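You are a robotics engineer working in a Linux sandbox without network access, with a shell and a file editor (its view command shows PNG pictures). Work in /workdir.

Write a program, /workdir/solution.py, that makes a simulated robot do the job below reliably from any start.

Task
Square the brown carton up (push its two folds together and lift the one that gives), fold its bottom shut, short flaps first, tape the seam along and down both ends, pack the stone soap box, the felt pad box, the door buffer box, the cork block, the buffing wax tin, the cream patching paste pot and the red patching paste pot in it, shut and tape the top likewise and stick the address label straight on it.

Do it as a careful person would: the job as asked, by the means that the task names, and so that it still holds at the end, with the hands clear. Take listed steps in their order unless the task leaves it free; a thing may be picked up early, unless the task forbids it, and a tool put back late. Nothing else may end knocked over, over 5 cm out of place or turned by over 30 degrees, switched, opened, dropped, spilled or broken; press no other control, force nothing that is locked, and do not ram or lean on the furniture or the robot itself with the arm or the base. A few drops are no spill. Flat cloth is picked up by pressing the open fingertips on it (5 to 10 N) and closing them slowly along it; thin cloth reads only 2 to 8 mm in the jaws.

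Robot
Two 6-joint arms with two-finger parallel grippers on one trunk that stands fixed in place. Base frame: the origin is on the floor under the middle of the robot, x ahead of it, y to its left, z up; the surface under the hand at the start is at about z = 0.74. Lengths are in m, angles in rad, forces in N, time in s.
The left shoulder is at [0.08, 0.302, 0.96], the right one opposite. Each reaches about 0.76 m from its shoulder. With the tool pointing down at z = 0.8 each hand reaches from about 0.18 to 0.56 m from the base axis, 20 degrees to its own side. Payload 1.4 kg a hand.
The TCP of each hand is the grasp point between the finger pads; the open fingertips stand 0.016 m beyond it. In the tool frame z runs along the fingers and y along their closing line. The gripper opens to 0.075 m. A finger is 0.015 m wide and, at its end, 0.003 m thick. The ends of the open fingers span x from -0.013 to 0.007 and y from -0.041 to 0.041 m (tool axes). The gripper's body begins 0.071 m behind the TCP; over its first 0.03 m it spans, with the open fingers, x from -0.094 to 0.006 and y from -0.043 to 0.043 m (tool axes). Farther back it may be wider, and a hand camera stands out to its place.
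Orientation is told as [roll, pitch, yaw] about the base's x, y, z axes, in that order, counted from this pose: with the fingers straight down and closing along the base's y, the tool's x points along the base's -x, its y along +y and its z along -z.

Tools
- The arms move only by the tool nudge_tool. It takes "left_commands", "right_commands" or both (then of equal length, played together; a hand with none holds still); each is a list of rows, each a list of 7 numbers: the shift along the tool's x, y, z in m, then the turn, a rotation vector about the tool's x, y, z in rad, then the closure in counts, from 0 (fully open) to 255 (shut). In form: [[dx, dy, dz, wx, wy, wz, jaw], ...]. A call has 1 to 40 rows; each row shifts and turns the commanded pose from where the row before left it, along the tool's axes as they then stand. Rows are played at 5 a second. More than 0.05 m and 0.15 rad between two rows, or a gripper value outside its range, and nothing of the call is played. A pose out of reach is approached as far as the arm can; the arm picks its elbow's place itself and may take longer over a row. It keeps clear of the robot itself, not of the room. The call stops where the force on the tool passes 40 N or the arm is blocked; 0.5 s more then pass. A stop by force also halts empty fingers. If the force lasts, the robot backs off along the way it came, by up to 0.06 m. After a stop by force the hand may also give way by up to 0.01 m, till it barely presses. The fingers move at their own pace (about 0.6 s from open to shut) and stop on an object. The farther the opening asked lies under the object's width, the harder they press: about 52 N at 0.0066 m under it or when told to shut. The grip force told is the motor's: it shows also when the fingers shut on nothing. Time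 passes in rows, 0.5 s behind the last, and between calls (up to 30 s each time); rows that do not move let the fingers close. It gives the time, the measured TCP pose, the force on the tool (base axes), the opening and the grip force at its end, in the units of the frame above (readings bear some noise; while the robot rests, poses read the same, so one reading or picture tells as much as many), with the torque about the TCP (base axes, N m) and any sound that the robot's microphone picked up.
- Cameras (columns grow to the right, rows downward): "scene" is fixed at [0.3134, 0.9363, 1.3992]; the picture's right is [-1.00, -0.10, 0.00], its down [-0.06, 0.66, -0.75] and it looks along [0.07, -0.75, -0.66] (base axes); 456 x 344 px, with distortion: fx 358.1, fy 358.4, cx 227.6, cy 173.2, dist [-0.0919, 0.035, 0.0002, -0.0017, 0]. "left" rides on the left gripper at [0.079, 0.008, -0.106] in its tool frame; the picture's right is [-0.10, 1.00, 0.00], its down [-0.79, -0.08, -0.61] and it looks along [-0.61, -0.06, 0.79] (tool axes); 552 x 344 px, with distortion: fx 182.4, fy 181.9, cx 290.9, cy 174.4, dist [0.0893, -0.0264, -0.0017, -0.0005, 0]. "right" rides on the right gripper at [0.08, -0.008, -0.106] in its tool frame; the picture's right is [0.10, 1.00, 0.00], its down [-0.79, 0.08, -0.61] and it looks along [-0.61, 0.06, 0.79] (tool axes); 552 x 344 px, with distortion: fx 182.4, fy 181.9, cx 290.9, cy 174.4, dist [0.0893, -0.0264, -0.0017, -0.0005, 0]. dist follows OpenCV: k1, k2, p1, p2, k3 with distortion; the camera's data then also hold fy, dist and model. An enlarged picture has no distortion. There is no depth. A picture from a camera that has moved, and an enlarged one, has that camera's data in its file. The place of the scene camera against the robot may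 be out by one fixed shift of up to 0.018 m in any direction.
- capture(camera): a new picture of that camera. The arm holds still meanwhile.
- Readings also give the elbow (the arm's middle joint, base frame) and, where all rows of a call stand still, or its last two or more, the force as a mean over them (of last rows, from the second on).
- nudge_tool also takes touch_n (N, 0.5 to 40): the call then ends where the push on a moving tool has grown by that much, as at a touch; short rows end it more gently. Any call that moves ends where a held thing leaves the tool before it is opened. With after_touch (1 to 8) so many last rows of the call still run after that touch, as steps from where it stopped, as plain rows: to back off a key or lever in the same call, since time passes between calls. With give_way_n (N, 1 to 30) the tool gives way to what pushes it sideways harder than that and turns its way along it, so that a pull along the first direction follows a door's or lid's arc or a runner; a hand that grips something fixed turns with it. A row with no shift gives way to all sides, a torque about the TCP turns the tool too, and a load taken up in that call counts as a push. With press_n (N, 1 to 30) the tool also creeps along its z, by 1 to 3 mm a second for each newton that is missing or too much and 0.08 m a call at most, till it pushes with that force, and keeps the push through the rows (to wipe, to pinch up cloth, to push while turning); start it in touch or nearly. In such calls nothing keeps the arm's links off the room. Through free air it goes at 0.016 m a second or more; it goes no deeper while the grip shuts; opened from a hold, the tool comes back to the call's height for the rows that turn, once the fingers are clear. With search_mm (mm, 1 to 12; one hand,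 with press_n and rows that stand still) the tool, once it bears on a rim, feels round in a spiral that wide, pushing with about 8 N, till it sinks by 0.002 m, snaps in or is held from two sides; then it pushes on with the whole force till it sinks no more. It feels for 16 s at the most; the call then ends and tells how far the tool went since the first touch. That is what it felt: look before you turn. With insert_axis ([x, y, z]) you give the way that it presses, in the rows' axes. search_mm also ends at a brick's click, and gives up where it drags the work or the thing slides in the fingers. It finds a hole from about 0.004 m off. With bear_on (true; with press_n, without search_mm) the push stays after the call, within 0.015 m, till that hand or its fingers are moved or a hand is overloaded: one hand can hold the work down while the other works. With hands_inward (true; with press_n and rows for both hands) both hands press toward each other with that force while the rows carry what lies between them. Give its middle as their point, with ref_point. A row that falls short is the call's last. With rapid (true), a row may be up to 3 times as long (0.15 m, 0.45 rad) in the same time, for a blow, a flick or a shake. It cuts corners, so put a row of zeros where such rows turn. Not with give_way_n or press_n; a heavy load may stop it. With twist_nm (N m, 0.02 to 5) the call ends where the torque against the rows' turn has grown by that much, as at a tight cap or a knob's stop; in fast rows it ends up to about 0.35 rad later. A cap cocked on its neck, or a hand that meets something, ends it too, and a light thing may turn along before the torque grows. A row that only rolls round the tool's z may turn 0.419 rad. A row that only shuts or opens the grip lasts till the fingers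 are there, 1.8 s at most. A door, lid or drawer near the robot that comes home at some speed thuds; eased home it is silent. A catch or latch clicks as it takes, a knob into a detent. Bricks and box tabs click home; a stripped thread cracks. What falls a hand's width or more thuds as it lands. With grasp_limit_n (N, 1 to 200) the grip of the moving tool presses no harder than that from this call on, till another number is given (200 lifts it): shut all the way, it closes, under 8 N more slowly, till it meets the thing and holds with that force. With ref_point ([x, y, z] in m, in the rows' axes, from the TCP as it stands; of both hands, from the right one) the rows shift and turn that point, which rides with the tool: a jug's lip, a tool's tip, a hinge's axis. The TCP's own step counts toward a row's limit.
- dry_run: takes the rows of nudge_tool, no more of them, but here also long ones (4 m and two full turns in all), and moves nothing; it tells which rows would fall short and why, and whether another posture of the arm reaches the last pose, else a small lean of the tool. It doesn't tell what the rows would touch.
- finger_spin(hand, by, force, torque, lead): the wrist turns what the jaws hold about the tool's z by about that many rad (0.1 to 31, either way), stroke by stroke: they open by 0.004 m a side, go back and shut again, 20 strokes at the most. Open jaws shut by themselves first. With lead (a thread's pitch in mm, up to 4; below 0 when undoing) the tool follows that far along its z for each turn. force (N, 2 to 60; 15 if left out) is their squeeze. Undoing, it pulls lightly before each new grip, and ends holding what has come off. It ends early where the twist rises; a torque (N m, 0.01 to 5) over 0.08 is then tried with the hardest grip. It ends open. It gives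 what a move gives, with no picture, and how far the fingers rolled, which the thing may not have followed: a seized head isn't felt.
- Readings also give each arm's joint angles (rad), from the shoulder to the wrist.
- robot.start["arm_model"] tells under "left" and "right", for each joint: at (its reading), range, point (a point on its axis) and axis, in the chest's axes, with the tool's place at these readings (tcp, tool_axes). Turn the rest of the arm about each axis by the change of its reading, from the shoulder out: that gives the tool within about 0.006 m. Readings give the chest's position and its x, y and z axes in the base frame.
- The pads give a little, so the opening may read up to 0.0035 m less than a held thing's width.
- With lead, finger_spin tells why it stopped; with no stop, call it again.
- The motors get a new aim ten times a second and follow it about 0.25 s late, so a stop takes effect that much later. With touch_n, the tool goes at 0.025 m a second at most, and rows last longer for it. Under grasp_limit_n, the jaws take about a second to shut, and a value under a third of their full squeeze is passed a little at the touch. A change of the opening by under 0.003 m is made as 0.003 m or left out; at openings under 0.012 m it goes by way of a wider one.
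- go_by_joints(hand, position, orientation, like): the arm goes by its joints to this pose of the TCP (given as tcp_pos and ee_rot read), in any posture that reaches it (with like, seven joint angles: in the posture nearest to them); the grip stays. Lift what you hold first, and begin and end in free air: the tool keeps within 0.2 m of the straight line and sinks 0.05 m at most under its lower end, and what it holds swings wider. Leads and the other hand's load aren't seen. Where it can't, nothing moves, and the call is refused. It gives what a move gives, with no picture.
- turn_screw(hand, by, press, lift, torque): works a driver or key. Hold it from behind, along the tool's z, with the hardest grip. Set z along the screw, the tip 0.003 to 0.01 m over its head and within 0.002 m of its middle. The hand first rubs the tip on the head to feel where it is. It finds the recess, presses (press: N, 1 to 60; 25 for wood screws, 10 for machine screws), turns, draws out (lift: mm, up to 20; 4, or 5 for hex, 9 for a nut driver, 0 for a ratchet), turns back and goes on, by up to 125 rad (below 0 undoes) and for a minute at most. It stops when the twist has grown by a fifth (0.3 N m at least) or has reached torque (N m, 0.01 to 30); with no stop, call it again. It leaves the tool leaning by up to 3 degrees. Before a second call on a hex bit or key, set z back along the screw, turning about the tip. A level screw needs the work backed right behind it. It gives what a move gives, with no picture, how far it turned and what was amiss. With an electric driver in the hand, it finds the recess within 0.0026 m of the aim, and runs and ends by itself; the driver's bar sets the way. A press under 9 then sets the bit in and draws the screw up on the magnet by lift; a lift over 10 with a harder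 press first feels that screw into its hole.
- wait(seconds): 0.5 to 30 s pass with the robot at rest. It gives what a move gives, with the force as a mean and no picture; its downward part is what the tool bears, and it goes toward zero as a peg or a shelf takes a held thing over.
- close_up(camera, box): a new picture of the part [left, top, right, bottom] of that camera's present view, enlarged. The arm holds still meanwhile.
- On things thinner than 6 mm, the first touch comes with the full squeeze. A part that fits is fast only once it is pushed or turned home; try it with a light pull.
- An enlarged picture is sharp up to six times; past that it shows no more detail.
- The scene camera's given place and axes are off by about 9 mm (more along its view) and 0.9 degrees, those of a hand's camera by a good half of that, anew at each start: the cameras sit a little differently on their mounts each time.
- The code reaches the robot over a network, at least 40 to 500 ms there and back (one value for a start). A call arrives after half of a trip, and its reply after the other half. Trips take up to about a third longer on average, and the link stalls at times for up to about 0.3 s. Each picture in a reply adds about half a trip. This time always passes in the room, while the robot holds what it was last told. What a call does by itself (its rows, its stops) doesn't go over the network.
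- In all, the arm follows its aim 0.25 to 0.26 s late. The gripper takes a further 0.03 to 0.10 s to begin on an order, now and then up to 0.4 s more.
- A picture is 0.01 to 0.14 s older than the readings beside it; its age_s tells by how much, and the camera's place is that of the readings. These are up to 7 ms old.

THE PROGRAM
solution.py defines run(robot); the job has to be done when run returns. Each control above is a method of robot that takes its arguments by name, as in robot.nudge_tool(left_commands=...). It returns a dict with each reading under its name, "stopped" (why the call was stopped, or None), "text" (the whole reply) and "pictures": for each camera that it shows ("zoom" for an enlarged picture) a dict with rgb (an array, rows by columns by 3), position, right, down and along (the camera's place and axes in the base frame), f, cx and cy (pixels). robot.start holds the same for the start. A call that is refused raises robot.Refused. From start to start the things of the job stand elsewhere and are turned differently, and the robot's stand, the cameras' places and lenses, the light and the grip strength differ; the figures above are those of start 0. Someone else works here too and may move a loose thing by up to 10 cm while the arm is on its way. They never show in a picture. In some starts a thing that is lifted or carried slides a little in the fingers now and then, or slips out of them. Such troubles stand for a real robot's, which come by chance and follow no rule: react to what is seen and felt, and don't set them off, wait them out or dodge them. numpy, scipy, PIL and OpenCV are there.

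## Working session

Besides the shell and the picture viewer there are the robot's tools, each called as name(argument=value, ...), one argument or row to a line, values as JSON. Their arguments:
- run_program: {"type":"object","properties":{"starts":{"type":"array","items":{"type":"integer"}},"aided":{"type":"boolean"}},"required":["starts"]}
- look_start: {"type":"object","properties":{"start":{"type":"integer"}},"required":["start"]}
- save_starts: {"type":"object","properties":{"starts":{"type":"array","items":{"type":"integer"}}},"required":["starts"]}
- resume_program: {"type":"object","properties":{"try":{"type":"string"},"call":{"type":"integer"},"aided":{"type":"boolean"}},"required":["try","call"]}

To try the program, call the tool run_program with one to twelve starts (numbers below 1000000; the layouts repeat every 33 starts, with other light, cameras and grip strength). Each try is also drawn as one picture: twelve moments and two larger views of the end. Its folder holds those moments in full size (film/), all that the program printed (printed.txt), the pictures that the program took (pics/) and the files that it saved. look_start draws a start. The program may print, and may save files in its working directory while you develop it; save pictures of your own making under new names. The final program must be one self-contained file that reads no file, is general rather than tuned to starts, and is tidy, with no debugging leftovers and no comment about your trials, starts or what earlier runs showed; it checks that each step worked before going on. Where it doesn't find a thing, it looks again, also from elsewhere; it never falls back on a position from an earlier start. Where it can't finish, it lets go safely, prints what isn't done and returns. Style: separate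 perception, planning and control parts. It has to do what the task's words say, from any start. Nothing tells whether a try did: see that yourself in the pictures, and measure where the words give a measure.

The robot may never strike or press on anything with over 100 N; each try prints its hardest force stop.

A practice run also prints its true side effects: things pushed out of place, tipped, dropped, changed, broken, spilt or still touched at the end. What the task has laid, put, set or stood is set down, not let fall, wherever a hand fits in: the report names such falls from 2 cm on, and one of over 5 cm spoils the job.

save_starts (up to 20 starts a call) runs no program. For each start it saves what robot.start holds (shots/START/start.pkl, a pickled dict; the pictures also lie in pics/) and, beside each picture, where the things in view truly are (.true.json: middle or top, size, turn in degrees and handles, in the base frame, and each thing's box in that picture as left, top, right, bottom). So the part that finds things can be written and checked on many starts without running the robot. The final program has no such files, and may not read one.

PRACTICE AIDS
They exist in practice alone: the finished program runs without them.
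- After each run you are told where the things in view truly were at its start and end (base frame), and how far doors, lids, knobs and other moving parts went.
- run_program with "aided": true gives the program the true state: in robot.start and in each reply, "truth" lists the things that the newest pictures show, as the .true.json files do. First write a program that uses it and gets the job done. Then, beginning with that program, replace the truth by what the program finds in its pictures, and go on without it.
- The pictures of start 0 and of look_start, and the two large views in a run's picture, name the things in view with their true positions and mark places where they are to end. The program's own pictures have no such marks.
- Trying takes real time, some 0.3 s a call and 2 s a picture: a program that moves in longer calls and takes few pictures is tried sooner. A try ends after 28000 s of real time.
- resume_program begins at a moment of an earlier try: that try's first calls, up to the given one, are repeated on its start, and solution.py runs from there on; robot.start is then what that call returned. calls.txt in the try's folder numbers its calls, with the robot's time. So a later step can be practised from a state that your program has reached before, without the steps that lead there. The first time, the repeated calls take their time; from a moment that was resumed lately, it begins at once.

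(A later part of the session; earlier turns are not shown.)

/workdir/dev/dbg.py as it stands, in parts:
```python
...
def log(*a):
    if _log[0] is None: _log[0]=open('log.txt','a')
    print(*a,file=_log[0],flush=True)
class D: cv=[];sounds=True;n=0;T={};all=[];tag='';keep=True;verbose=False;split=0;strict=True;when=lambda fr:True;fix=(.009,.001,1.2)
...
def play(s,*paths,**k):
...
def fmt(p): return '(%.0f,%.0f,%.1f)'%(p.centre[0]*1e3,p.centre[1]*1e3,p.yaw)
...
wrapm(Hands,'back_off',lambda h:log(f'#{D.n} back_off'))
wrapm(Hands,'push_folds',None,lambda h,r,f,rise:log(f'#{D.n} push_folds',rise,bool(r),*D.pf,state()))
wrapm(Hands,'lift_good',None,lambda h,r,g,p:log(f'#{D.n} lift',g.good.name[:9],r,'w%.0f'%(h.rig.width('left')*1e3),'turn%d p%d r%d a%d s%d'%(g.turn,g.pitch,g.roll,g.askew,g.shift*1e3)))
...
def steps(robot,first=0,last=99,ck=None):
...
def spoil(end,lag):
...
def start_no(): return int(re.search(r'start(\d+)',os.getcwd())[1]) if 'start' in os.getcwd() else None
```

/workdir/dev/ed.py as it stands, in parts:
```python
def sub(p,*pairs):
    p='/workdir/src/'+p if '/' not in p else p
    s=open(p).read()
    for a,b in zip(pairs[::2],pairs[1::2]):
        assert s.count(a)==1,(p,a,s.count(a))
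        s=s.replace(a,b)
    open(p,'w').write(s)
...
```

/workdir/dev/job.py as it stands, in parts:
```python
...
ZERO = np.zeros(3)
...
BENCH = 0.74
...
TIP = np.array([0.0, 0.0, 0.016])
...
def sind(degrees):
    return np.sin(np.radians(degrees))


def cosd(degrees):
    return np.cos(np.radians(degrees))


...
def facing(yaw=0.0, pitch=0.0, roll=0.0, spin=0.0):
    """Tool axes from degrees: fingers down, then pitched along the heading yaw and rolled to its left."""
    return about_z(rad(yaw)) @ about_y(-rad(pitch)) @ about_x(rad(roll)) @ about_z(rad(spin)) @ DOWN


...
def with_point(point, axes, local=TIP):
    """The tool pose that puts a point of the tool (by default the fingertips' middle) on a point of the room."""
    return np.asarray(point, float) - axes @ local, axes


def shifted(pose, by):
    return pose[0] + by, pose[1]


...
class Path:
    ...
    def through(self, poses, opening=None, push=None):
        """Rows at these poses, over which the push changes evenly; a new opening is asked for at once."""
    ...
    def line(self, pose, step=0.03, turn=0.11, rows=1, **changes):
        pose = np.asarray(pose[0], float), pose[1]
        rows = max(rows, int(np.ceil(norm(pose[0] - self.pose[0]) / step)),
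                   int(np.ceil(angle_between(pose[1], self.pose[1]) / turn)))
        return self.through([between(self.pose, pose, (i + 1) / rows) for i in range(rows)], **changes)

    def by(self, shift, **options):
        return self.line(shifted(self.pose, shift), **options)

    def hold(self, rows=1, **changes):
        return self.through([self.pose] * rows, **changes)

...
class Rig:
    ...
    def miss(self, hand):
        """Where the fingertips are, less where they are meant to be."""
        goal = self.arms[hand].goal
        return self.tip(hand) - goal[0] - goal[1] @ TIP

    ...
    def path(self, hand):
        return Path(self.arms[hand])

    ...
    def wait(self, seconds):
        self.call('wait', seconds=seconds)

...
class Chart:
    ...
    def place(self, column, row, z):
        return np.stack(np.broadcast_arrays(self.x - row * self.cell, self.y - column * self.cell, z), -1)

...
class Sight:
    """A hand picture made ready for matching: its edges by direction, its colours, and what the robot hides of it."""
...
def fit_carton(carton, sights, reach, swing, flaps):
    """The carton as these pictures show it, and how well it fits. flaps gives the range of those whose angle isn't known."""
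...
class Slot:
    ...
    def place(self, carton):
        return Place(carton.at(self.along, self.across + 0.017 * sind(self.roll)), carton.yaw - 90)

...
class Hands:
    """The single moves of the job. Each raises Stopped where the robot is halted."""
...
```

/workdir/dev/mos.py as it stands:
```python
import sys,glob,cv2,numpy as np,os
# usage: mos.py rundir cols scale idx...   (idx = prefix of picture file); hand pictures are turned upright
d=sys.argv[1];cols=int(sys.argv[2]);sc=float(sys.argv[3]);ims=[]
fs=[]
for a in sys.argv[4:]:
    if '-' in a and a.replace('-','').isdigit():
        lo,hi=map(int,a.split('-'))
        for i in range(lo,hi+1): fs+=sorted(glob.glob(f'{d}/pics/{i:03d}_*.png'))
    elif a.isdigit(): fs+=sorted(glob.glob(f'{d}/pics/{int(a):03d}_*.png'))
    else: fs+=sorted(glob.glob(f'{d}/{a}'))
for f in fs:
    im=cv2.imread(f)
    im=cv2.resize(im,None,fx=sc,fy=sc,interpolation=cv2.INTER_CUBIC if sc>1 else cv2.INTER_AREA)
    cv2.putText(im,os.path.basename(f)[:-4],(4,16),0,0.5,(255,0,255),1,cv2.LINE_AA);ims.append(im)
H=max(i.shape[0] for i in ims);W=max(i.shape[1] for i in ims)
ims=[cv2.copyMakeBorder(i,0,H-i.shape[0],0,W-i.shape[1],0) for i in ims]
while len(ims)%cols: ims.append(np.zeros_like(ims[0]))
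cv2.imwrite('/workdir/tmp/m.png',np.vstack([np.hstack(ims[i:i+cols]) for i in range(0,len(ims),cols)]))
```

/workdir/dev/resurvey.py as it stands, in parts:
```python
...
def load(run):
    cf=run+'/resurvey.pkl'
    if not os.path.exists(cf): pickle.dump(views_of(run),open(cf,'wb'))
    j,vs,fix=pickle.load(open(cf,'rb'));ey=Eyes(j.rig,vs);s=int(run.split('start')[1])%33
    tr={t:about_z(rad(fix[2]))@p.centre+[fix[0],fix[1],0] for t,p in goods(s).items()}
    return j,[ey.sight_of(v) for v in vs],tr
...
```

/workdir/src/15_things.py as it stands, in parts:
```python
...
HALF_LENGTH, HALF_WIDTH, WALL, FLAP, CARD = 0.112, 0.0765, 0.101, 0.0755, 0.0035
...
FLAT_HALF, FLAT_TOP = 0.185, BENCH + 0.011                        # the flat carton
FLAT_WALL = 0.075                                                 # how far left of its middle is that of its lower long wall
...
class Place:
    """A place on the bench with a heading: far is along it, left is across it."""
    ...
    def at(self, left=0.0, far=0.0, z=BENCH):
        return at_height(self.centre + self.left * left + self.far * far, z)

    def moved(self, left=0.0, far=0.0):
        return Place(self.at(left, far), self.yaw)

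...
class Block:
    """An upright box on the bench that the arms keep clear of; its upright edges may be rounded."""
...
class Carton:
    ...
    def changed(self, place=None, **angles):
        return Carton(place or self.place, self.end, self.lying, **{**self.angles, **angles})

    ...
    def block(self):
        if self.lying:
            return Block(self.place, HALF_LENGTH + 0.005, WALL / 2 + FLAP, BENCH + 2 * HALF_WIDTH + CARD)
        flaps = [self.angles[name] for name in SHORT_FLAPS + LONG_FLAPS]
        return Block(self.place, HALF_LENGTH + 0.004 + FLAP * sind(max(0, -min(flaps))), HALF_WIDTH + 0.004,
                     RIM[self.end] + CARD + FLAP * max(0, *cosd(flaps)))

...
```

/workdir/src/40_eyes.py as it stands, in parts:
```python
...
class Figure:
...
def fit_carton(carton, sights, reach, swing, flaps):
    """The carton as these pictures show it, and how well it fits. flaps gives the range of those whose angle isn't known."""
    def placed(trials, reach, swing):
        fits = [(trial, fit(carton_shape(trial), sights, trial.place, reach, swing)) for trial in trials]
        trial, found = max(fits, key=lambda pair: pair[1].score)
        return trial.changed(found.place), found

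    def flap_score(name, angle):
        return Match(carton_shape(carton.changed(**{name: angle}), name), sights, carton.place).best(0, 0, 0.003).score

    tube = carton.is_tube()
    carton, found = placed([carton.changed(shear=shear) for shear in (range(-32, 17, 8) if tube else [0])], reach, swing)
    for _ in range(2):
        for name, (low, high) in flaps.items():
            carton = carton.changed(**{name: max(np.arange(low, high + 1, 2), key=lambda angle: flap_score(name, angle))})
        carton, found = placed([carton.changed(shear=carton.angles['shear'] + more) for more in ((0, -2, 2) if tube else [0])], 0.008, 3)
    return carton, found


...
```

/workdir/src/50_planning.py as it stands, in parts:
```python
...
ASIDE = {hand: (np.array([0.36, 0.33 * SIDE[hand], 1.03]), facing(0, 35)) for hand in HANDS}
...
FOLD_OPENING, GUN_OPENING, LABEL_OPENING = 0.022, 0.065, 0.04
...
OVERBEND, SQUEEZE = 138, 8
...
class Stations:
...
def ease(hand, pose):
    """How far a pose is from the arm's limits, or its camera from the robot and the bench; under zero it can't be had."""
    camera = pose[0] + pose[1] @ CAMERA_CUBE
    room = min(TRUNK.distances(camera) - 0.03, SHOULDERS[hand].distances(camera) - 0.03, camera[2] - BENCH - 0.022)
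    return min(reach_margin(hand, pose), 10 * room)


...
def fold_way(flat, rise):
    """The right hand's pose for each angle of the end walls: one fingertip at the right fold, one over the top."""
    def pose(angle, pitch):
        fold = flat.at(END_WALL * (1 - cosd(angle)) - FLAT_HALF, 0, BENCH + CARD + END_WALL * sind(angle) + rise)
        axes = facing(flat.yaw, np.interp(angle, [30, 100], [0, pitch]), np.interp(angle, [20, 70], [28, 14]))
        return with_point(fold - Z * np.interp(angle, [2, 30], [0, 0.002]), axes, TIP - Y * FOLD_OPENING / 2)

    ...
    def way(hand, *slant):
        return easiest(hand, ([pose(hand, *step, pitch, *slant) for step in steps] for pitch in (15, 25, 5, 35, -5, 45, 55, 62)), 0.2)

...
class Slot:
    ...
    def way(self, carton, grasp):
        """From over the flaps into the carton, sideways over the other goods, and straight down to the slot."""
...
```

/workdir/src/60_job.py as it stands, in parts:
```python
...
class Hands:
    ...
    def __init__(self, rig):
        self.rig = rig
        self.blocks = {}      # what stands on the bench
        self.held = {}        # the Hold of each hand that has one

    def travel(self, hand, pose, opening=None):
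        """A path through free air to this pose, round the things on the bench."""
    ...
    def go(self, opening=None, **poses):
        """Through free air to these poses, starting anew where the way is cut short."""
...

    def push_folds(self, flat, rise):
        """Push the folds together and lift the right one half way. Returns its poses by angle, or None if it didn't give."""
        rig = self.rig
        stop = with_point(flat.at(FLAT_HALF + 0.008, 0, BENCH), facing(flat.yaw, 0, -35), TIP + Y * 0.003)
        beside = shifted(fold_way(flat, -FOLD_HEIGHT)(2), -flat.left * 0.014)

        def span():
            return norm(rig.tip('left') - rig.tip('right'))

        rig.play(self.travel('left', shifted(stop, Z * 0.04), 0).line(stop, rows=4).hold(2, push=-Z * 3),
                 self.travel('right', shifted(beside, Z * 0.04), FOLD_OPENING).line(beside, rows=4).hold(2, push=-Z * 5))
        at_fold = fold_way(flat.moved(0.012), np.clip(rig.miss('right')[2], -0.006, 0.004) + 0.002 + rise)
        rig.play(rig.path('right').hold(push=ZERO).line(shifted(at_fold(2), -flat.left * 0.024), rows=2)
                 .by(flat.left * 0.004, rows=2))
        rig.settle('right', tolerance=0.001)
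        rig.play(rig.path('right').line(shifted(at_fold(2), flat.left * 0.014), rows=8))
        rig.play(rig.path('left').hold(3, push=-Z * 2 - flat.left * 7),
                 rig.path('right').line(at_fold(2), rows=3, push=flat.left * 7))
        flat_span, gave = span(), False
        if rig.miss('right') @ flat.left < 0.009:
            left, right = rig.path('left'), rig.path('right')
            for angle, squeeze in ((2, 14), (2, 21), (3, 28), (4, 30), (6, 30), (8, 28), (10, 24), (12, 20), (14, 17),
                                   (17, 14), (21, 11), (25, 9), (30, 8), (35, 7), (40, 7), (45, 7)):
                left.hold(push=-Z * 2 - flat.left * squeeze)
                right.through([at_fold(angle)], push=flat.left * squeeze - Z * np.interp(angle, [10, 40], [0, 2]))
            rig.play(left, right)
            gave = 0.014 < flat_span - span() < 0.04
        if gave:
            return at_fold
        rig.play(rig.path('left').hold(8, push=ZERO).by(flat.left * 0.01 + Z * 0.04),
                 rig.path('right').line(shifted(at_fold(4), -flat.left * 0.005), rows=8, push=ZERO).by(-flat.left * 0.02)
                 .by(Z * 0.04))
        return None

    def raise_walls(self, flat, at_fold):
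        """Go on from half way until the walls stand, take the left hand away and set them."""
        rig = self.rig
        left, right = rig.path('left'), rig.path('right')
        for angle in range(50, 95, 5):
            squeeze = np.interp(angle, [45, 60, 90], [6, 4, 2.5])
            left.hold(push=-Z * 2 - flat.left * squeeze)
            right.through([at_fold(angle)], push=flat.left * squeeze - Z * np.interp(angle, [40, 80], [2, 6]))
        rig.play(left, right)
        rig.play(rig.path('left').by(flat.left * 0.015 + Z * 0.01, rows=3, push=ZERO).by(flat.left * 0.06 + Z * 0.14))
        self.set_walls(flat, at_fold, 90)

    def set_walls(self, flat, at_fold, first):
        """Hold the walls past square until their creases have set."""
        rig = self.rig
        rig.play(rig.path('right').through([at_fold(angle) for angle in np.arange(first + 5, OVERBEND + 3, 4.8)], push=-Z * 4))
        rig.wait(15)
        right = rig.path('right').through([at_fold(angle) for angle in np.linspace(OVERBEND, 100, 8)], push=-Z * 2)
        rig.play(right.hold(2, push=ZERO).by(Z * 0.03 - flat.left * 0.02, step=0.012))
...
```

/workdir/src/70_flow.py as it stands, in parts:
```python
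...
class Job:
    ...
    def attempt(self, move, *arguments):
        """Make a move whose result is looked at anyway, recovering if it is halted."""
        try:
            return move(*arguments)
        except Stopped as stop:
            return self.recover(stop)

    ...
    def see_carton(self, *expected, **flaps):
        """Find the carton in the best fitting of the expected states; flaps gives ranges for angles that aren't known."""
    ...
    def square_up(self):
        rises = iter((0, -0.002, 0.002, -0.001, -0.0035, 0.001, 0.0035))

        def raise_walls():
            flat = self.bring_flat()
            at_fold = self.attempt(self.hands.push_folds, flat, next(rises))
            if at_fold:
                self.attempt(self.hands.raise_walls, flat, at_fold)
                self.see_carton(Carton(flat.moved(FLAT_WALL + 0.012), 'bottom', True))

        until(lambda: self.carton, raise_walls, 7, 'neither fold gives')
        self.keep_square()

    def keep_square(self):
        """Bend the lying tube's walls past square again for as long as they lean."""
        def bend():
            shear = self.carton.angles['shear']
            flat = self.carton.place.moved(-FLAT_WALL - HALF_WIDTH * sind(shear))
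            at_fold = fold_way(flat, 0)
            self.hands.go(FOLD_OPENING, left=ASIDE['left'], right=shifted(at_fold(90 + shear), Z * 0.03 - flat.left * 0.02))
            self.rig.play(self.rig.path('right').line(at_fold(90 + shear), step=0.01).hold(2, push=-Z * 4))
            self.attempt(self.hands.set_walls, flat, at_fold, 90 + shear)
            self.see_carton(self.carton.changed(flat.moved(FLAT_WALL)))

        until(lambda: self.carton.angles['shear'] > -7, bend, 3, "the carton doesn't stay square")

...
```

resume_program(
  try="099_start73",
  call=139,
  aided=true,
)

```text
start 73: the program ran to its end; ended at 288 s after 3 calls; force stops 0; side effects: none; picture: runs/101_start73/film.png
truly, at the start (base frame, m): stone soap box middle [0.419, 0.427, 0.754], turned -51.0 degrees; brown carton inside top [0.481, 0.113, 0.818], turned -105.0 degrees; felt pad box middle [0.675, 0.214, 0.756], turned -42.0 degrees; door buffer box middle [0.524, 0.504, 0.752], turned -29.0 degrees; cork block middle [0.658, 0.37, 0.753], turned -25.0 degrees; buffing wax tin middle [0.406, 0.314, 0.755], turned -174.0 degrees; patching paste pot middle [0.351, 0.163, 0.76], turned -162.0 degrees; patching paste pot middle [0.54, 0.392, 0.76], turned 91.0 degrees; address label middle [0.445, -0.47, 0.815], turned -82.0 degrees; brown carton back bottom flap middle [0.399, -0.02, 0.751], turned to 0.0 degrees (shut 90.0, open 0.0); brown carton left bottom flap middle [0.451, 0.157, 0.748], turned to 0.0 degrees (shut 90.0, open 0.0); brown carton front bottom flap middle [0.438, 0.124, 0.742], turned to 0.0 degrees (shut 90.0, open 0.0); brown carton back wall middle [0.485, -0.043, 0.751], turned to 178.0 degrees (shut 90.0, open 0.0);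 brown carton left wall middle [0.533, 0.135, 0.748], turned to 2.0 degrees (shut 90.0, open 0.0); brown carton back top flap middle [0.571, -0.067, 0.751], turned to 0.0 degrees (shut 90.0, open 0.0); brown carton left top flap middle [0.615, 0.113, 0.748], turned to 0.0 degrees (shut 90.0, open 0.0)
truly, at the end (base frame, m): brown carton middle [0.476, 0.092, 0.742], turned -92.0 degrees; stone soap box middle [0.419, 0.427, 0.754], turned -51.0 degrees; brown carton inside top [0.431, 0.094, 0.818], turned -92.0 degrees; felt pad box middle [0.468, 0.35, 0.756], turned -63.0 degrees; door buffer box middle [0.524, 0.504, 0.752], turned -29.0 degrees; cork block middle [0.658, 0.37, 0.753], turned -25.0 degrees; buffing wax tin middle [0.406, 0.314, 0.755], turned -174.0 degrees; patching paste pot middle [0.547, 0.321, 0.76], turned -133.0 degrees; patching paste pot middle [0.54, 0.392, 0.76], turned 91.0 degrees; address label middle [0.445, -0.47, 0.815], turned -82.0 degrees; brown carton back wall middle [0.471, -0.031, 0.831], turned to 145.3 degrees (shut 90.0, open 0.0); brown carton back bottom flap middle [0.382, -0.028, 0.831], turned to 0.2 degrees (shut 90.0, open 0.0); brown carton right wall middle [0.469, -0.081, 0.785], turned to 34.7 degrees (shut 90.0, open 0.0); brown carton back top flap middle [0.56, -0.034, 0.831], turned to 0.2 degrees (shut 90.0, open 0.0); brown carton left wall middle [0.478, 0.142, 0.788], turned to 34.7 degrees (shut 90.0, open 0.0); brown carton right bottom flap middle [0.384, -0.077, 0.785], turned to 0.2 degrees (shut 90.0, open 0.0)
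truly, parts that move: brown carton back bottom flap turns from 90 (shut) to 0 (open) degrees: 0 at the start, 0 to 0.2 on the way, 0.2 at the end; brown carton left bottom flap turns from 90 (shut) to 0 (open) degrees: 0 at the start, 0 to 0.1 on the way, 0.1 at the end; brown carton front bottom flap turns from 90 (shut) to 0 (open) degrees: 0 at the start, 0 to 0.1 on the way, 0 at the end; brown carton back wall turns from 90 (shut) to 0 (open) degrees: 178 at the start, 85.8 to 178 on the way, 145.3 at the end; brown carton left wall turns from 90 (shut) to 0 (open) degrees: 2 at the start, 2 to 94.3 on the way, 34.7 at the end; brown carton back top flap turns from 90 (shut) to 0 (open) degrees: 0 at the start, 0 to 0.2 on the way, 0.2 at the end; brown carton left top flap turns from 90 (shut) to 0 (open) degrees: 0 at the start, 0 to 0 on the way, 0 at the end; brown carton front top flap turns from 90 (shut) to 0 (open) degrees: 0 at the start, 0 to 0 on the way, 0 at the end
```

```bash
cd /workdir; cat runs/101_start73/log.txt; python3 dev/mos.py runs/101_start73 3 1 '[srl]*t.png' 'scene.png'
```

```text
[('', None, [0.476, 0.092, 0.742], 0), ('back wall', 145.3, [0.471, -0.031, 0.831], None), ('right wall', 34.7, [0.469, -0.081, 0.785], None), ('left wall', 34.7, [0.478, 0.142, 0.788], None)]
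[('', None, [0.476, 0.092, 0.742], 0), ('back wall', 145.3, [0.471, -0.031, 0.831], None), ('right wall', 34.7, [0.469, -0.081, 0.785], None), ('left wall', 34.7, [0.478, 0.142, 0.788], None)]
[('', None, [0.476, 0.092, 0.742], 0), ('back wall', 145.3, [0.471, -0.031, 0.831], None), ('right wall', 34.7, [0.469, -0.081, 0.785], None), ('left wall', 34.7, [0.478, 0.142, 0.788], None)]
{'clock': 286.0, 'right_tcp_pos': [0.4542, -0.0593, 0.9071], 'right_ee_rot': [0.225, -0.223, -0.026], 'right_wrist_force': [-0.1, -0.6, 2.0], 'right_moment': [-0.12, 0.01, 0.04], 'right_gripper_width': 0.0219, 'right_grasp_force': 0.1, 'right_joint angles': [0.469, 0.634, 0.0, 1.286, 0.92, 1.478, 0.485], 'right_elbow': [0.2171, -0.2201, 1.1731]}
```

```bash
cd /workdir/dev; cat > e1.py <<'E'
from ed import *
sub('60_job.py',
"""        self.held = {}        # the Hold of each hand that has one
""","""        self.held = {}        # the Hold of each hand that has one
        self.fold_rise = 0.0  # how much higher than reckoned the fingertip has to be to catch the flat carton's fold
""",
'''    def push_folds(self, flat, rise):
        """Push the folds together and lift the right one half way. Returns its poses by angle, or None if it didn't give."""
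        rig = self.rig
        stop = with_point(flat.at(FLAT_HALF + 0.008, 0, BENCH), facing(flat.yaw, 0, -35), TIP + Y * 0.003)
''','''    def to_left_fold(self, flat):
        """The left hand's path that stands its fingertips on the bench there, as a stop."""
        stop = with_point(flat.at(FLAT_HALF + 0.008, 0, BENCH), facing(flat.yaw, 0, -35), TIP + Y * 0.003)
        return self.travel('left', shifted(stop, Z * 0.04), 0).line(stop, rows=4).hold(2, push=-Z * 3)

    def push_folds(self, flat):
        """Push the folds together and lift the right one half way. Returns its poses by angle, or None if it didn't give.

        A fingertip that is too high rides over the fold, and one that is too low only meets the wall under it."""
        rig = self.rig
''',
"""        rig.play(self.travel('left', shifted(stop, Z * 0.04), 0).line(stop, rows=4).hold(2, push=-Z * 3),
                 self.travel('right', shifted(beside, Z * 0.04), FOLD_OPENING).line(beside, rows=4).hold(2, push=-Z * 5))
        at_fold = fold_way(flat.moved(0.012), np.clip(rig.miss('right')[2], -0.006, 0.004) + 0.002 + rise)
""","""        rig.play(self.to_left_fold(flat),
                 self.travel('right', shifted(beside, Z * 0.04), FOLD_OPENING).line(beside, rows=4).hold(2, push=-Z * 5))
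        at_fold = fold_way(flat.moved(0.012), np.clip(rig.miss('right')[2], -0.006, 0.004) + 0.0017 + self.fold_rise)
""",
"""        if gave:
            return at_fold
""","""        if gave:
            return at_fold
        self.fold_rise += 0.0009 if span() > 2 * FLAT_HALF - 0.035 else -0.0013
""",
'''    def raise_walls(self, flat, at_fold):
        """Go on from half way until the walls stand, take the left hand away and set them."""
        rig = self.rig
        left, right = rig.path('left'), rig.path('right')
        for angle in range(50, 95, 5):
            squeeze = np.interp(angle, [45, 60, 90], [6, 4, 2.5])
            left.hold(push=-Z * 2 - flat.left * squeeze)
            right.through([at_fold(angle)], push=flat.left * squeeze - Z * np.interp(angle, [40, 80], [2, 6]))
        rig.play(left, right)
        rig.play(rig.path('left').by(flat.left * 0.015 + Z * 0.01, rows=3, push=ZERO).by(flat.left * 0.06 + Z * 0.14))
        self.set_walls(flat, at_fold, 90)

    def set_walls(self, flat, at_fold, first):
        """Hold the walls past square until their creases have set."""
        rig = self.rig
        rig.play(rig.path('right').through([at_fold(angle) for angle in np.arange(first + 5, OVERBEND + 3, 4.8)], push=-Z * 4))
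        rig.wait(15)
''','''    def take_folds(self, flat, angle):
        """Put both hands to the folds of a tube whose end walls have sprung back to that angle, and raise them again."""
        at_fold = fold_way(flat.moved(0.012), -0.003)
        beside = shifted(at_fold(angle), -flat.left * 0.024)
        self.rig.play(self.to_left_fold(flat), self.travel('right', shifted(beside, Z * 0.03), FOLD_OPENING).line(beside, rows=4))
        self.rig.play(self.rig.path('right').line(at_fold(angle), rows=6, push=flat.left * 2 - Z * 2))
        self.raise_walls(flat, at_fold, angle)

    def raise_walls(self, flat, at_fold, first):
        """Go on from that angle until the walls stand; take the left hand away and hold them past square to set the creases."""
        rig = self.rig
        left, right = rig.path('left'), rig.path('right')
        for angle in np.linspace(first, 92, int((92 - first) / 5) + 2)[1:]:
            squeeze = np.interp(angle, [10, 21, 30, 45, 60, 90], [20, 11, 8, 6, 4, 2.5])
            left.hold(push=-Z * 2 - flat.left * squeeze)
            right.through([at_fold(angle)], push=flat.left * squeeze - Z * np.interp(angle, [40, 75, 90], [2, 5.5, 9]))
        rig.play(left, right)
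        rig.play(rig.path('left').by(flat.left * 0.015 + Z * 0.01, rows=3, push=ZERO).by(flat.left * 0.06 + Z * 0.14))
        rig.play(rig.path('right').through([at_fold(angle) for angle in np.linspace(96, OVERBEND, 10)], push=-Z * 4))
        rig.wait(15)
''')
sub('70_flow.py',
"""        rises = iter((0, -0.002, 0.002, -0.001, -0.0035, 0.001, 0.0035))

""","",
"self.hands.push_folds, flat, next(rises))","self.hands.push_folds, flat)",
"self.hands.raise_walls, flat, at_fold)","self.hands.raise_walls, flat, at_fold, 45)",
"raise_walls, 7,","raise_walls, 9,",
"""            at_fold = fold_way(flat, 0)
            self.hands.go(FOLD_OPENING, left=ASIDE['left'], right=shifted(at_fold(90 + shear), Z * 0.03 - flat.left * 0.02))
            self.rig.play(self.rig.path('right').line(at_fold(90 + shear), step=0.01).hold(2, push=-Z * 4))
            self.attempt(self.hands.set_walls, flat, at_fold, 90 + shear)
            self.see_carton(self.carton.changed(flat.moved(FLAT_WALL)))
""","""            self.attempt(self.hands.take_folds, flat, 90 + shear)
            self.see_carton(self.carton.changed(flat.moved(FLAT_WALL + 0.012), shear=0))
""",
"bend, 3, \"the carton doesn't stay square\"","bend, 4, \"the carton doesn't stay square\"")
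sub('50_planning.py',"np.interp(angle, [20, 70], [28, 14])","np.interp(angle, [20, 70], [28, 19])")
sub('15_things.py',
"""            return Block(self.place, HALF_LENGTH + 0.005, WALL / 2 + FLAP, BENCH + 2 * HALF_WIDTH + CARD)
""","""            shear = abs(self.angles['shear'])
            return Block(self.place, HALF_LENGTH + 0.005 + HALF_WIDTH * sind(shear), WALL / 2 + FLAP,
                         BENCH + 2 * HALF_WIDTH * cosd(shear) + CARD)
""")
sub('40_eyes.py',
"""    carton, found = placed([carton.changed(shear=shear) for shear in (range(-32, 17, 8) if tube else [0])], reach, swing)
""","""    least = -80 if carton.lying and reach > 0.1 else -32
    carton, found = placed([carton.changed(shear=shear) for shear in (range(least, 17, 8) if tube else [0])], reach, swing)
""")
E
python3 e1.py && python3 build.py && sed -i "s/lambda h,r,f,rise:log(f'#{D.n} push_folds',rise,/lambda h,r,f:log(f'#{D.n} push_folds',round(h.fold_rise,4),/" dbg.py && cat > t1.py <<'E'
from dbg import *
import time
for fn in ('fit_145_2','fit_148_4'):
    carton,a,c,names,tones,T,fix=pickle.load(open(f'../runs/099_start73/v/{fn}.pk','rb'))
    print(a,names)
E
python3 t1.py; grep -n 'class Sight' -A22 ../src/40_eyes.py; ls *.py | tr '\n' ' '; cat > t2.py <<'E'
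from dbg import *
for x in (0.42,0.46,0.48):
  for y in (-0.04,0.01):
    for yaw in (-6,6):
        f=fold_way(Place((x,y),yaw),0)
        print(x,y,yaw,np.round([ease('right',f(a)) for a in (2,30,60,90,120,138)],2))
E
python3 t2.py
```

```text
(0.13, 45, {}) ['v/144_lz_see_cart', 'v/145_rz_see_cart']
(0.13, 45, {}) ['v/147_lz_see_cart', 'v/148_rz_see_cart']
24:class Sight:
25-    """A hand picture made ready for matching: its edges by direction, its colours, and what the robot hides of it."""
26-
27-    def __init__(self, view, bench_tone):
28-        self.view, self.bench_tone = view, bench_tone
29-        dark = cv2.dilate((~lit(view)).astype(np.uint8), np.ones((7, 7), np.uint8))
30-        hull = hand_hull(view.opening)[1:]
31-        own = self.shadow_of(view.tool[0] + hull[:, :3] @ view.tool[1].T, hull[:, 3] + 0.004)
32-        self.clear = 1 - (own & dark | self.shadow_of(*view.other_arm))
33-        self.clear[[0, -1]], self.clear[:, [0, -1]] = 0, 0
34-        tone = tones(view, 0.7)
35-        across, down = (cv2.Sobel(tone, cv2.CV_32F, *order, scale=1 / 8) for order in ((1, 0), (0, 1)))
36-        xx, xy, yy = (across * across).mean(2), (across * down).mean(2), (down * down).mean(2)
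37-        steep = [np.sqrt(np.maximum(xx * sind(way) ** 2 - 2 * xy * sind(way) * cosd(way) + yy * cosd(way) ** 2, 0))
38-                 for way in np.arange(DIRECTIONS) * 180 / DIRECTIONS]
39-        strengths = [np.maximum(steep[i] - steep[i - DIRECTIONS // 2], 0) for i in range(DIRECTIONS)]
40-        self.edges = np.vstack([255 * np.where(self.clear, strength / (strength + 0.03), PLAIN_EDGE)
41-                                for strength in strengths]).astype(np.uint8)
42-        self.likenesses = {}
43-
44-    def raised(self, rise):
45-        """The same picture, as if taken from that much higher."""
46-        sight = copy.copy(self)
build.py cal2.py cal3.py cal4.py cal5.py cal6.py calib_fit.py calib_study.py cam0.py cf.py ctl0.py ctl1.py dbg.py dbg_old.py dry.py dryall.py drys.py ds.py e1.py ed.py fr_fit.py g62.py gen_cal.py gen_cal2.py ins.py job.py kin.py kp_fit.py lay.py layouts.py mos.py ortho_all.py ov.py plot_lay.py resurvey.py s_d1.py s_d2.py s_gun.py s_lab.py s_look.py s_one.py s_one2.py s_pack.py s_pack2.py s_pack3.py s_pack4.py s_roll.py s_t5.py s_t6.py s_t7.py s_t8.py s_tape.py s_tape2.py s_tape3.py s_tape4.py search_gun.py servo_fit.py slots.py slots2.py slots3.py t.py t1.py t2.py t3.py t4.py t5.py t6.py t7.py t8.py t_align.py t_b.py t_bench.py t_cart.py t_cork.py t_cv.py t_det.py t_fl.py t_p.py t_q.py tp.py zfit.py 0.42 -0.04 -6 [1.01 0.81 0.62 0.52 0.51 0.39]
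0.42 -0.04 6 [0.74 0.58 0.45 0.39 0.41 0.35]
0.42 0.01 -6 [1.06 0.87 0.74 0.69 0.55 0.4 ]
0.42 0.01 6 [0.8  0.63 0.58 0.59 0.5  0.4 ]
0.46 -0.04 -6 [0.9  0.72 0.63 0.63 0.5  0.38]
0.46 -0.04 6 [0.59 0.44 0.45 0.51 0.44 0.39]
0.46 0.01 -6 [0.97 0.77 0.75 0.8  0.56 0.4 ]
0.46 0.01 6 [0.62 0.49 0.58 0.69 0.56 0.46]
0.48 -0.04 -6 [0.84 0.66 0.7  0.8  0.68 0.55]
0.48 -0.04 6 [0.41 0.35 0.37 0.37 0.28 0.23]
0.48 0.01 -6 [0.91 0.71 0.7  0.68 0.41 0.25]
0.48 0.01 6 [0.42 0.33 0.46 0.52 0.41 0.32]
```

```bash
cd /workdir/dev; cat > t1.py <<'E'
from dbg import *
import time
D.keep=False
for fn in ('fit_145_2','fit_148_4'):
    carton,a,c,names,tones,T,fix=pickle.load(open(f'../runs/099_start73/v/{fn}.pk','rb'))
    s=[Sight(pickle.load(open('../runs/099_start73/'+n+'.pkl','rb'))[0],t) for n,t in zip(names,tones)]
    t=time.time();c,f=fit_carton(carton,s,*a);print(c.angles,fmt(c.place),fmt(c.place.moved(-HALF_WIDTH*sind(c.angles['shear']))),f.score,f.edges,time.time()-t,T['brown carton']['centre'])
E
python3 t1.py; cat >> dbg.py <<'E'
def spoil_raise(at):
    "let go of the walls once at this angle"
    r=Hands.raise_walls
    def once(h,flat,at_fold,first):
        Hands.raise_walls=r;rig=h.rig;log('SPOIL raise',at)
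        left,right=rig.path('left'),rig.path('right')
        for angle in range(50,at+1,5):
            squeeze=np.interp(angle,[45,60,90],[6,4,2.5]);left.hold(push=-Z*2-flat.left*squeeze);right.through([at_fold(angle)],push=flat.left*squeeze-Z*2)
        rig.play(left.hold(3,push=ZERO).hold(3).by(flat.left*.05+Z*.1),right.hold(1,push=ZERO).by(Z*.04,rows=3))
    Hands.raise_walls=once
E
cat > ../solution.py <<'E'
import sys; sys.path.insert(0,'/workdir/dev')
from dbg import *
def run(robot):
    n=start_no()
    if n==74: spoil_raise(90)
    if n==75: spoil('bottom','left')
    if n==76: spoil_raise(50)
    if n==78: spoil('top','right')
    steps(robot,0,11)
E
```

```text
{'shear': -58, 'left': 0.0, 'right': 0.0, 'far': 0.0, 'near': 0.0} (476,43,-0.4) (476,108,-0.4) 1.0077883769137639 0.6333333333333332 13.314894437789917 [0.4787, 0.1094, 0.742]
{'shear': -58, 'left': 0.0, 'right': 0.0, 'far': 0.0, 'near': 0.0} (482,41,0.1) (481,106,0.1) 1.009727805111682 0.5555135629381286 9.84547734260559 [0.4787, 0.1094, 0.742]
```

run_program(
  starts=[74,75,76,78],
  aided=true,
)

```text
start 74: the program ran to its end; ended at 465 s after 150 calls; force stops 0; side effects: none; picture: runs/102_start74/film.png
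truly, at the start (base frame, m): brown carton middle [0.469, 0.079, 0.742], turned -86.0 degrees; stone soap box middle [0.368, 0.382, 0.754], turned -13.0 degrees; brown carton inside top [0.425, 0.076, 0.818], turned -86.0 degrees; felt pad box middle [0.638, 0.483, 0.756], turned 155.0 degrees; door buffer box middle [0.584, 0.264, 0.752], turned -91.0 degrees; cork block middle [0.435, 0.488, 0.753], turned -109.0 degrees; buffing wax tin middle [0.378, 0.244, 0.755], turned 117.0 degrees; patching paste pot middle [0.503, 0.267, 0.76], turned -116.0 degrees; patching paste pot middle [0.715, 0.302, 0.76], turned 93.0 degrees; address label middle [0.58, -0.426, 0.815], turned -118.0 degrees; brown carton back bottom flap middle [0.391, -0.076, 0.751], turned to 0.0 degrees (shut 90.0, open 0.0); brown carton front bottom flap middle [0.381, 0.073, 0.742], turned to 0.0 degrees (shut 90.0, open 0.0); brown carton left bottom flap middle [0.382, 0.109, 0.748], turned to 0.0 degrees (shut 90.0, open 0.0); brown carton back wall middle [0.479, -0.07, 0.751], turned to 178.0 degrees (shut 90.0, open 0.0); brown carton left wall middle [0.467, 0.114, 0.748], turned to 2.0 degrees (shut 90.0, open 0.0); brown carton back top flap middle [0.568, -0.064, 0.751], turned to 0.0 degrees (shut 90.0, open 0.0)
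truly, at the end (base frame, m): brown carton middle [0.457, 0.065, 0.742], turned -89.0 degrees; stone soap box middle [0.368, 0.382, 0.754], turned -13.0 degrees; brown carton inside top [0.412, 0.064, 0.818], turned -89.0 degrees; felt pad box middle [0.638, 0.483, 0.756], turned 155.0 degrees; door buffer box middle [0.451, 0.352, 0.752], turned 78.0 degrees; cork block middle [0.435, 0.488, 0.753], turned -109.0 degrees; buffing wax tin middle [0.531, 0.354, 0.755], turned 135.0 degrees; patching paste pot middle [0.504, 0.306, 0.76], turned -108.0 degrees; patching paste pot middle [0.715, 0.302, 0.76], turned 93.0 degrees; address label middle [0.58, -0.426, 0.815], turned -118.0 degrees; red tape gun middle [0.406, -0.445, 0.769], turned 69.0 degrees; brown carton left bottom flap middle [0.371, 0.104, 0.772], turned to 0.1 degrees (shut 90.0, open 0.0); brown carton right bottom flap middle [0.375, -0.117, 0.768], turned to 0.3 degrees (shut 90.0, open 0.0); brown carton back bottom flap middle [0.371, -0.077, 0.798], turned to 0.0 degrees (shut 90.0, open 0.0); brown carton left wall middle [0.456, 0.105, 0.772], turned to 20.4 degrees (shut 90.0, open 0.0); brown carton right wall middle [0.46, -0.116, 0.768], turned to 20.4 degrees (shut 90.0, open 0.0)
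truly, parts that move: brown carton back bottom flap turns from 90 (shut) to 0 (open) degrees: 0 at the start, 0 to 0 on the way, 0 at the end; brown carton front bottom flap turns from 90 (shut) to 0 (open) degrees: 0 at the start, 0 to 0.7 on the way, 0.7 at the end; brown carton left bottom flap turns from 90 (shut) to 0 (open) degrees: 0 at the start, 0 to 0.1 on the way, 0.1 at the end; brown carton back wall turns from 90 (shut) to 0 (open) degrees: 178 at the start, 129.1 to 178 on the way, 159.6 at the end; brown carton left wall turns from 90 (shut) to 0 (open) degrees: 2 at the start, 2 to 50.9 on the way, 20.4 at the end; brown carton back top flap turns from 90 (shut) to 0 (open) degrees: 0 at the start, 0 to 0 on the way, 0 at the end; brown carton right bottom flap turns from 90 (shut) to 0 (open) degrees: -0 at the start, -0 to 0.3 on the way, 0.3 at the end; brown carton left top flap turns from 90 (shut) to 0 (open) degrees: 0 at the start, 0 to 0.1 on the way, 0.1 at the end

start 75: the program ran to its end; ended at 1134 s after 542 calls; force stops 0; side effects: none; picture: runs/102_start75/film.png
truly, at the start (base frame, m): stone soap box middle [0.429, 0.272, 0.754], turned -140.0 degrees; brown carton inside top [0.454, -0.024, 0.818], turned -98.0 degrees; felt pad box middle [0.559, 0.254, 0.756], turned 136.0 degrees; door buffer box middle [0.51, 0.42, 0.752], turned 135.0 degrees; cork block middle [0.682, 0.232, 0.753], turned 36.0 degrees; buffing wax tin middle [0.374, 0.162, 0.755], turned 38.0 degrees; patching paste pot middle [0.417, 0.404, 0.76], turned 57.0 degrees; patching paste pot middle [0.702, 0.341, 0.76], turned -101.0 degrees; address label middle [0.611, -0.557, 0.815], turned -79.0 degrees; brown carton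 back bottom flap middle [0.389, -0.166, 0.751], turned to 0.0 degrees (shut 90.0, open 0.0); brown carton front bottom flap middle [0.41, -0.018, 0.742], turned to 0.0 degrees (shut 90.0, open 0.0); brown carton left bottom flap middle [0.419, 0.016, 0.748], turned to 0.0 degrees (shut 90.0, open 0.0); brown carton right bottom flap middle [0.388, -0.202, 0.744], turned to -0.0 degrees (shut 90.0, open 0.0); brown carton back wall middle [0.477, -0.179, 0.751], turned to 178.0 degrees (shut 90.0, open 0.0); brown carton left wall middle [0.503, 0.005, 0.748], turned to 2.0 degrees (shut 90.0, open 0.0); brown carton right wall middle [0.472, -0.214, 0.744], turned to 2.0 degrees (shut 90.0, open 0.0)
truly, at the end (base frame, m): brown carton middle [0.508, 0.071, 0.792], turned -87.0 degrees; stone soap box middle [0.398, 0.005, 0.761], turned 87.0 degrees; brown carton inside top [0.431, 0.068, 0.748], turned -87.0 degrees; felt pad box middle [0.39, 0.08, 0.762], turned 92.0 degrees; door buffer box middle [0.46, 0.141, 0.76], turned 90.0 degrees; cork block middle [0.474, -0.002, 0.76], turned 13.0 degrees; buffing wax tin middle [0.465, 0.071, 0.758], turned -22.0 degrees; patching paste pot middle [0.39, 0.07, 0.797], turned -50.0 degrees; patching paste pot middle [0.462, 0.075, 0.793], turned 176.0 degrees; address label middle [0.401, 0.067, 0.845], turned 3.0 degrees; brown carton left wall middle [0.426, 0.177, 0.792], turned to 88.2 degrees (shut 90.0, open 0.0); red tape gun middle [0.507, -0.372, 0.769], turned 7.0 degrees; brown carton back top flap middle [0.393, 0.062, 0.843], turned to 90.2 degrees (shut 90.0, open 0.0); brown carton front top flap middle [0.47, 0.069, 0.843], turned to 90.3 degrees (shut 90.0, open 0.0); brown carton left bottom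 flap middle [0.429, 0.139, 0.745], turned to 89.7 degrees (shut 90.0, open 0.0); brown carton back wall middle [0.355, 0.06, 0.792], turned to 91.8 degrees (shut 90.0, open 0.0)
truly, parts that move: brown carton back bottom flap turns from 90 (shut) to 0 (open) degrees: 0 at the start, 0 to 90.5 on the way, 90 at the end; brown carton front bottom flap turns from 90 (shut) to 0 (open) degrees: 0 at the start, 0 to 90.5 on the way, 90 at the end; brown carton left bottom flap turns from 90 (shut) to 0 (open) degrees: 0 at the start, 0 to 153.3 on the way, 89.7 at the end; brown carton right bottom flap turns from 90 (shut) to 0 (open) degrees: -0 at the start, -0 to 154.9 on the way, 89.7 at the end; brown carton back wall turns from 90 (shut) to 0 (open) degrees: 178 at the start, 45 to 178 on the way, 91.8 at the end; brown carton left wall turns from 90 (shut) to 0 (open) degrees: 2 at the start, 2 to 135 on the way, 88.2 at the end; brown carton right wall turns from 90 (shut) to 0 (open) degrees: 2 at the start, 2 to 135 on the way, 88.2 at the end; brown carton back top flap turns from 90 (shut) to 0 (open) degrees: 0 at the start, -0.6 to 90.4 on the way, 90.2 at the end

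start 76: the program ran to its end; ended at 1088 s after 447 calls; force stops 2, the hardest at 40 N; side effects: none; picture: runs/102_start76/film.png
truly, at the start (base frame, m): brown carton middle [0.447, 0.146, 0.742], turned -86.0 degrees; stone soap box middle [0.539, 0.503, 0.754], turned 157.0 degrees; brown carton inside top [0.403, 0.143, 0.818], turned -86.0 degrees; felt pad box middle [0.513, 0.591, 0.756], turned -93.0 degrees; door buffer box middle [0.496, 0.377, 0.752], turned 171.0 degrees; cork block middle [0.696, 0.24, 0.753], turned 18.0 degrees; buffing wax tin middle [0.405, 0.355, 0.755], turned 99.0 degrees; patching paste pot middle [0.569, 0.398, 0.76], turned 101.0 degrees; patching paste pot middle [0.402, 0.431, 0.76], turned 163.0 degrees; address label middle [0.541, -0.383, 0.815], turned -128.0 degrees; brown carton back bottom flap middle [0.37, -0.01, 0.751], turned to 0.0 degrees (shut 90.0, open 0.0); brown carton front bottom flap middle [0.359, 0.139, 0.742], turned to 0.0 degrees (shut 90.0, open 0.0); brown carton left bottom flap middle [0.36, 0.175, 0.748], turned to 0.0 degrees (shut 90.0, open 0.0); brown carton back wall middle [0.459, -0.003, 0.751], turned to 178.0 degrees (shut 90.0, open 0.0); brown carton left wall middle [0.445, 0.181, 0.748], turned to 2.0 degrees (shut 90.0, open 0.0); brown carton back top flap middle [0.547, 0.003, 0.751], turned to 0.0 degrees (shut 90.0, open 0.0)
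truly, at the end (base frame, m): brown carton middle [0.538, 0.041, 0.792], turned -69.0 degrees; stone soap box middle [0.456, -0.06, 0.761], turned 105.0 degrees; door buffer box middle [0.476, 0.091, 0.76], turned 109.0 degrees; cork block middle [0.707, 0.299, 0.753], turned 29.0 degrees; patching paste pot middle [0.566, 0.398, 0.76], turned 101.0 degrees; patching paste pot middle [0.402, 0.431, 0.76], turned 163.0 degrees; address label middle [0.541, -0.383, 0.815], turned -128.0 degrees; brown carton left top flap middle [0.416, 0.143, 0.862], turned to -52.3 degrees (shut 90.0, open 0.0); brown carton left wall middle [0.428, 0.116, 0.792], turned to 87.4 degrees (shut 90.0, open 0.0); red tape gun middle [0.39, -0.545, 0.769], turned 28.0 degrees; brown carton right top flap middle [0.518, -0.121, 0.864], turned to -50.1 degrees (shut 90.0, open 0.0); label feeder middle [0.561, -0.399, 0.777], turned -128.0 degrees; brown carton front top flap middle [0.537, 0.041, 0.881], turned to 1.0 degrees (shut 90.0, open 0.0); brown carton back top flap middle [0.397, -0.019, 0.881], turned to 1.0 degrees (shut 90.0, open 0.0); brown carton left bottom flap middle [0.443, 0.08, 0.746], turned to 89.9 degrees (shut 90.0, open 0.0); brown carton right wall middle [0.507, -0.094, 0.792], turned to 87.4 degrees (shut 90.0, open 0.0)
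truly, parts that move: brown carton back bottom flap turns from 90 (shut) to 0 (open) degrees: 0 at the start, -3.1 to 90.4 on the way, 90.1 at the end; brown carton front bottom flap turns from 90 (shut) to 0 (open) degrees: 0 at the start, -2.9 to 90.4 on the way, 90.2 at the end; brown carton left bottom flap turns from 90 (shut) to 0 (open) degrees: 0 at the start, 0 to 151.8 on the way, 89.9 at the end; brown carton back wall turns from 90 (shut) to 0 (open) degrees: 178 at the start, 45 to 178 on the way, 92.6 at the end; brown carton left wall turns from 90 (shut) to 0 (open) degrees: 2 at the start, 2 to 135 on the way, 87.4 at the end; brown carton back top flap turns from 90 (shut) to 0 (open) degrees: 0 at the start, 0 to 1 on the way, 1 at the end; brown carton left top flap turns from 90 (shut) to 0 (open) degrees: 0 at the start, -90.2 to 0 on the way, -52.3 at the end; brown carton front top flap turns from 90 (shut) to 0 (open) degrees: 0 at the start, 0 to 1.2 on the way, 1 at the end

start 78: the program ran to its end; ended at 544 s after 246 calls; force stops 0; side effects: none; picture: runs/102_start78/film.png
truly, at the start (base frame, m): stone soap box middle [0.381, 0.304, 0.754], turned 113.0 degrees; brown carton inside top [0.44, 0.105, 0.818], turned -90.0 degrees; felt pad box middle [0.67, 0.384, 0.756], turned -21.0 degrees; door buffer box middle [0.581, 0.364, 0.752], turned -88.0 degrees; cork block middle [0.559, 0.467, 0.753], turned -127.0 degrees; buffing wax tin middle [0.385, 0.49, 0.755], turned 10.0 degrees; patching paste pot middle [0.721, 0.248, 0.76], turned 94.0 degrees; patching paste pot middle [0.505, 0.318, 0.76], turned -22.0 degrees; address label middle [0.56, -0.415, 0.815], turned -90.0 degrees; brown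 carton back bottom flap middle [0.396, -0.045, 0.751], turned to 0.0 degrees (shut 90.0, open 0.0); brown carton front bottom flap middle [0.396, 0.105, 0.742], turned to 0.0 degrees (shut 90.0, open 0.0); brown carton left bottom flap middle [0.4, 0.14, 0.748], turned to 0.0 degrees (shut 90.0, open 0.0); brown carton back wall middle [0.485, -0.045, 0.751], turned to 178.0 degrees (shut 90.0, open 0.0); brown carton left wall middle [0.485, 0.14, 0.748], turned to 2.0 degrees (shut 90.0, open 0.0); brown carton back top flap middle [0.574, -0.045, 0.751], turned to 0.0 degrees (shut 90.0, open 0.0); brown carton front top flap middle [0.574, 0.105, 0.742], turned to 0.0 degrees (shut 90.0, open 0.0)
truly, at the end (base frame, m): brown carton middle [0.403, -0.089, 0.866], turned -40.0 degrees; stone soap box middle [0.381, 0.304, 0.754], turned 113.0 degrees; brown carton inside top [0.452, -0.03, 0.911], turned -40.0 degrees; felt pad box middle [0.67, 0.384, 0.756], turned -21.0 degrees; door buffer box middle [0.581, 0.364, 0.752], turned -88.0 degrees; cork block middle [0.559, 0.467, 0.753], turned -127.0 degrees; buffing wax tin middle [0.385, 0.49, 0.755], turned 10.0 degrees; patching paste pot middle [0.657, 0.321, 0.76], turned 92.0 degrees; patching paste pot middle [0.505, 0.318, 0.76], turned -22.0 degrees; address label middle [0.56, -0.415, 0.815], turned -90.0 degrees; red tape gun middle [0.394, -0.427, 0.769], turned 70.0 degrees; brown carton front bottom flap middle [0.427, -0.06, 0.917], turned to 90.3 degrees (shut 90.0, open 0.0); brown carton right bottom flap middle [0.512, -0.079, 0.911], turned to 93.2 degrees (shut 90.0, open 0.0); brown carton right wall middle [0.54, -0.105, 0.866], turned to 87.5 degrees (shut 90.0, open 0.0); brown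 carton left wall middle [0.37, 0.04, 0.866], turned to 87.5 degrees (shut 90.0, open 0.0); brown carton left bottom flap middle [0.398, 0.014, 0.912], turned to 92.2 degrees (shut 90.0, open 0.0)
truly, parts that move: brown carton back bottom flap turns from 90 (shut) to 0 (open) degrees: 0 at the start, -1.9 to 90.4 on the way, 90.4 at the end; brown carton front bottom flap turns from 90 (shut) to 0 (open) degrees: 0 at the start, -1.5 to 90.4 on the way, 90.3 at the end; brown carton left bottom flap turns from 90 (shut) to 0 (open) degrees: 0 at the start, 0 to 151.7 on the way, 92.2 at the end; brown carton back wall turns from 90 (shut) to 0 (open) degrees: 178 at the start, 45 to 178 on the way, 92.5 at the end; brown carton left wall turns from 90 (shut) to 0 (open) degrees: 2 at the start, 2 to 135 on the way, 87.5 at the end; brown carton back top flap turns from 90 (shut) to 0 (open) degrees: 0 at the start, 0 to 0 on the way, 0 at the end; brown carton front top flap turns from 90 (shut) to 0 (open) degrees: 0 at the start, 0 to 0.6 on the way, 0.3 at the end; brown carton left top flap turns from 90 (shut) to 0 (open) degrees: 0 at the start, 0 to 0 on the way, -0 at the end
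```

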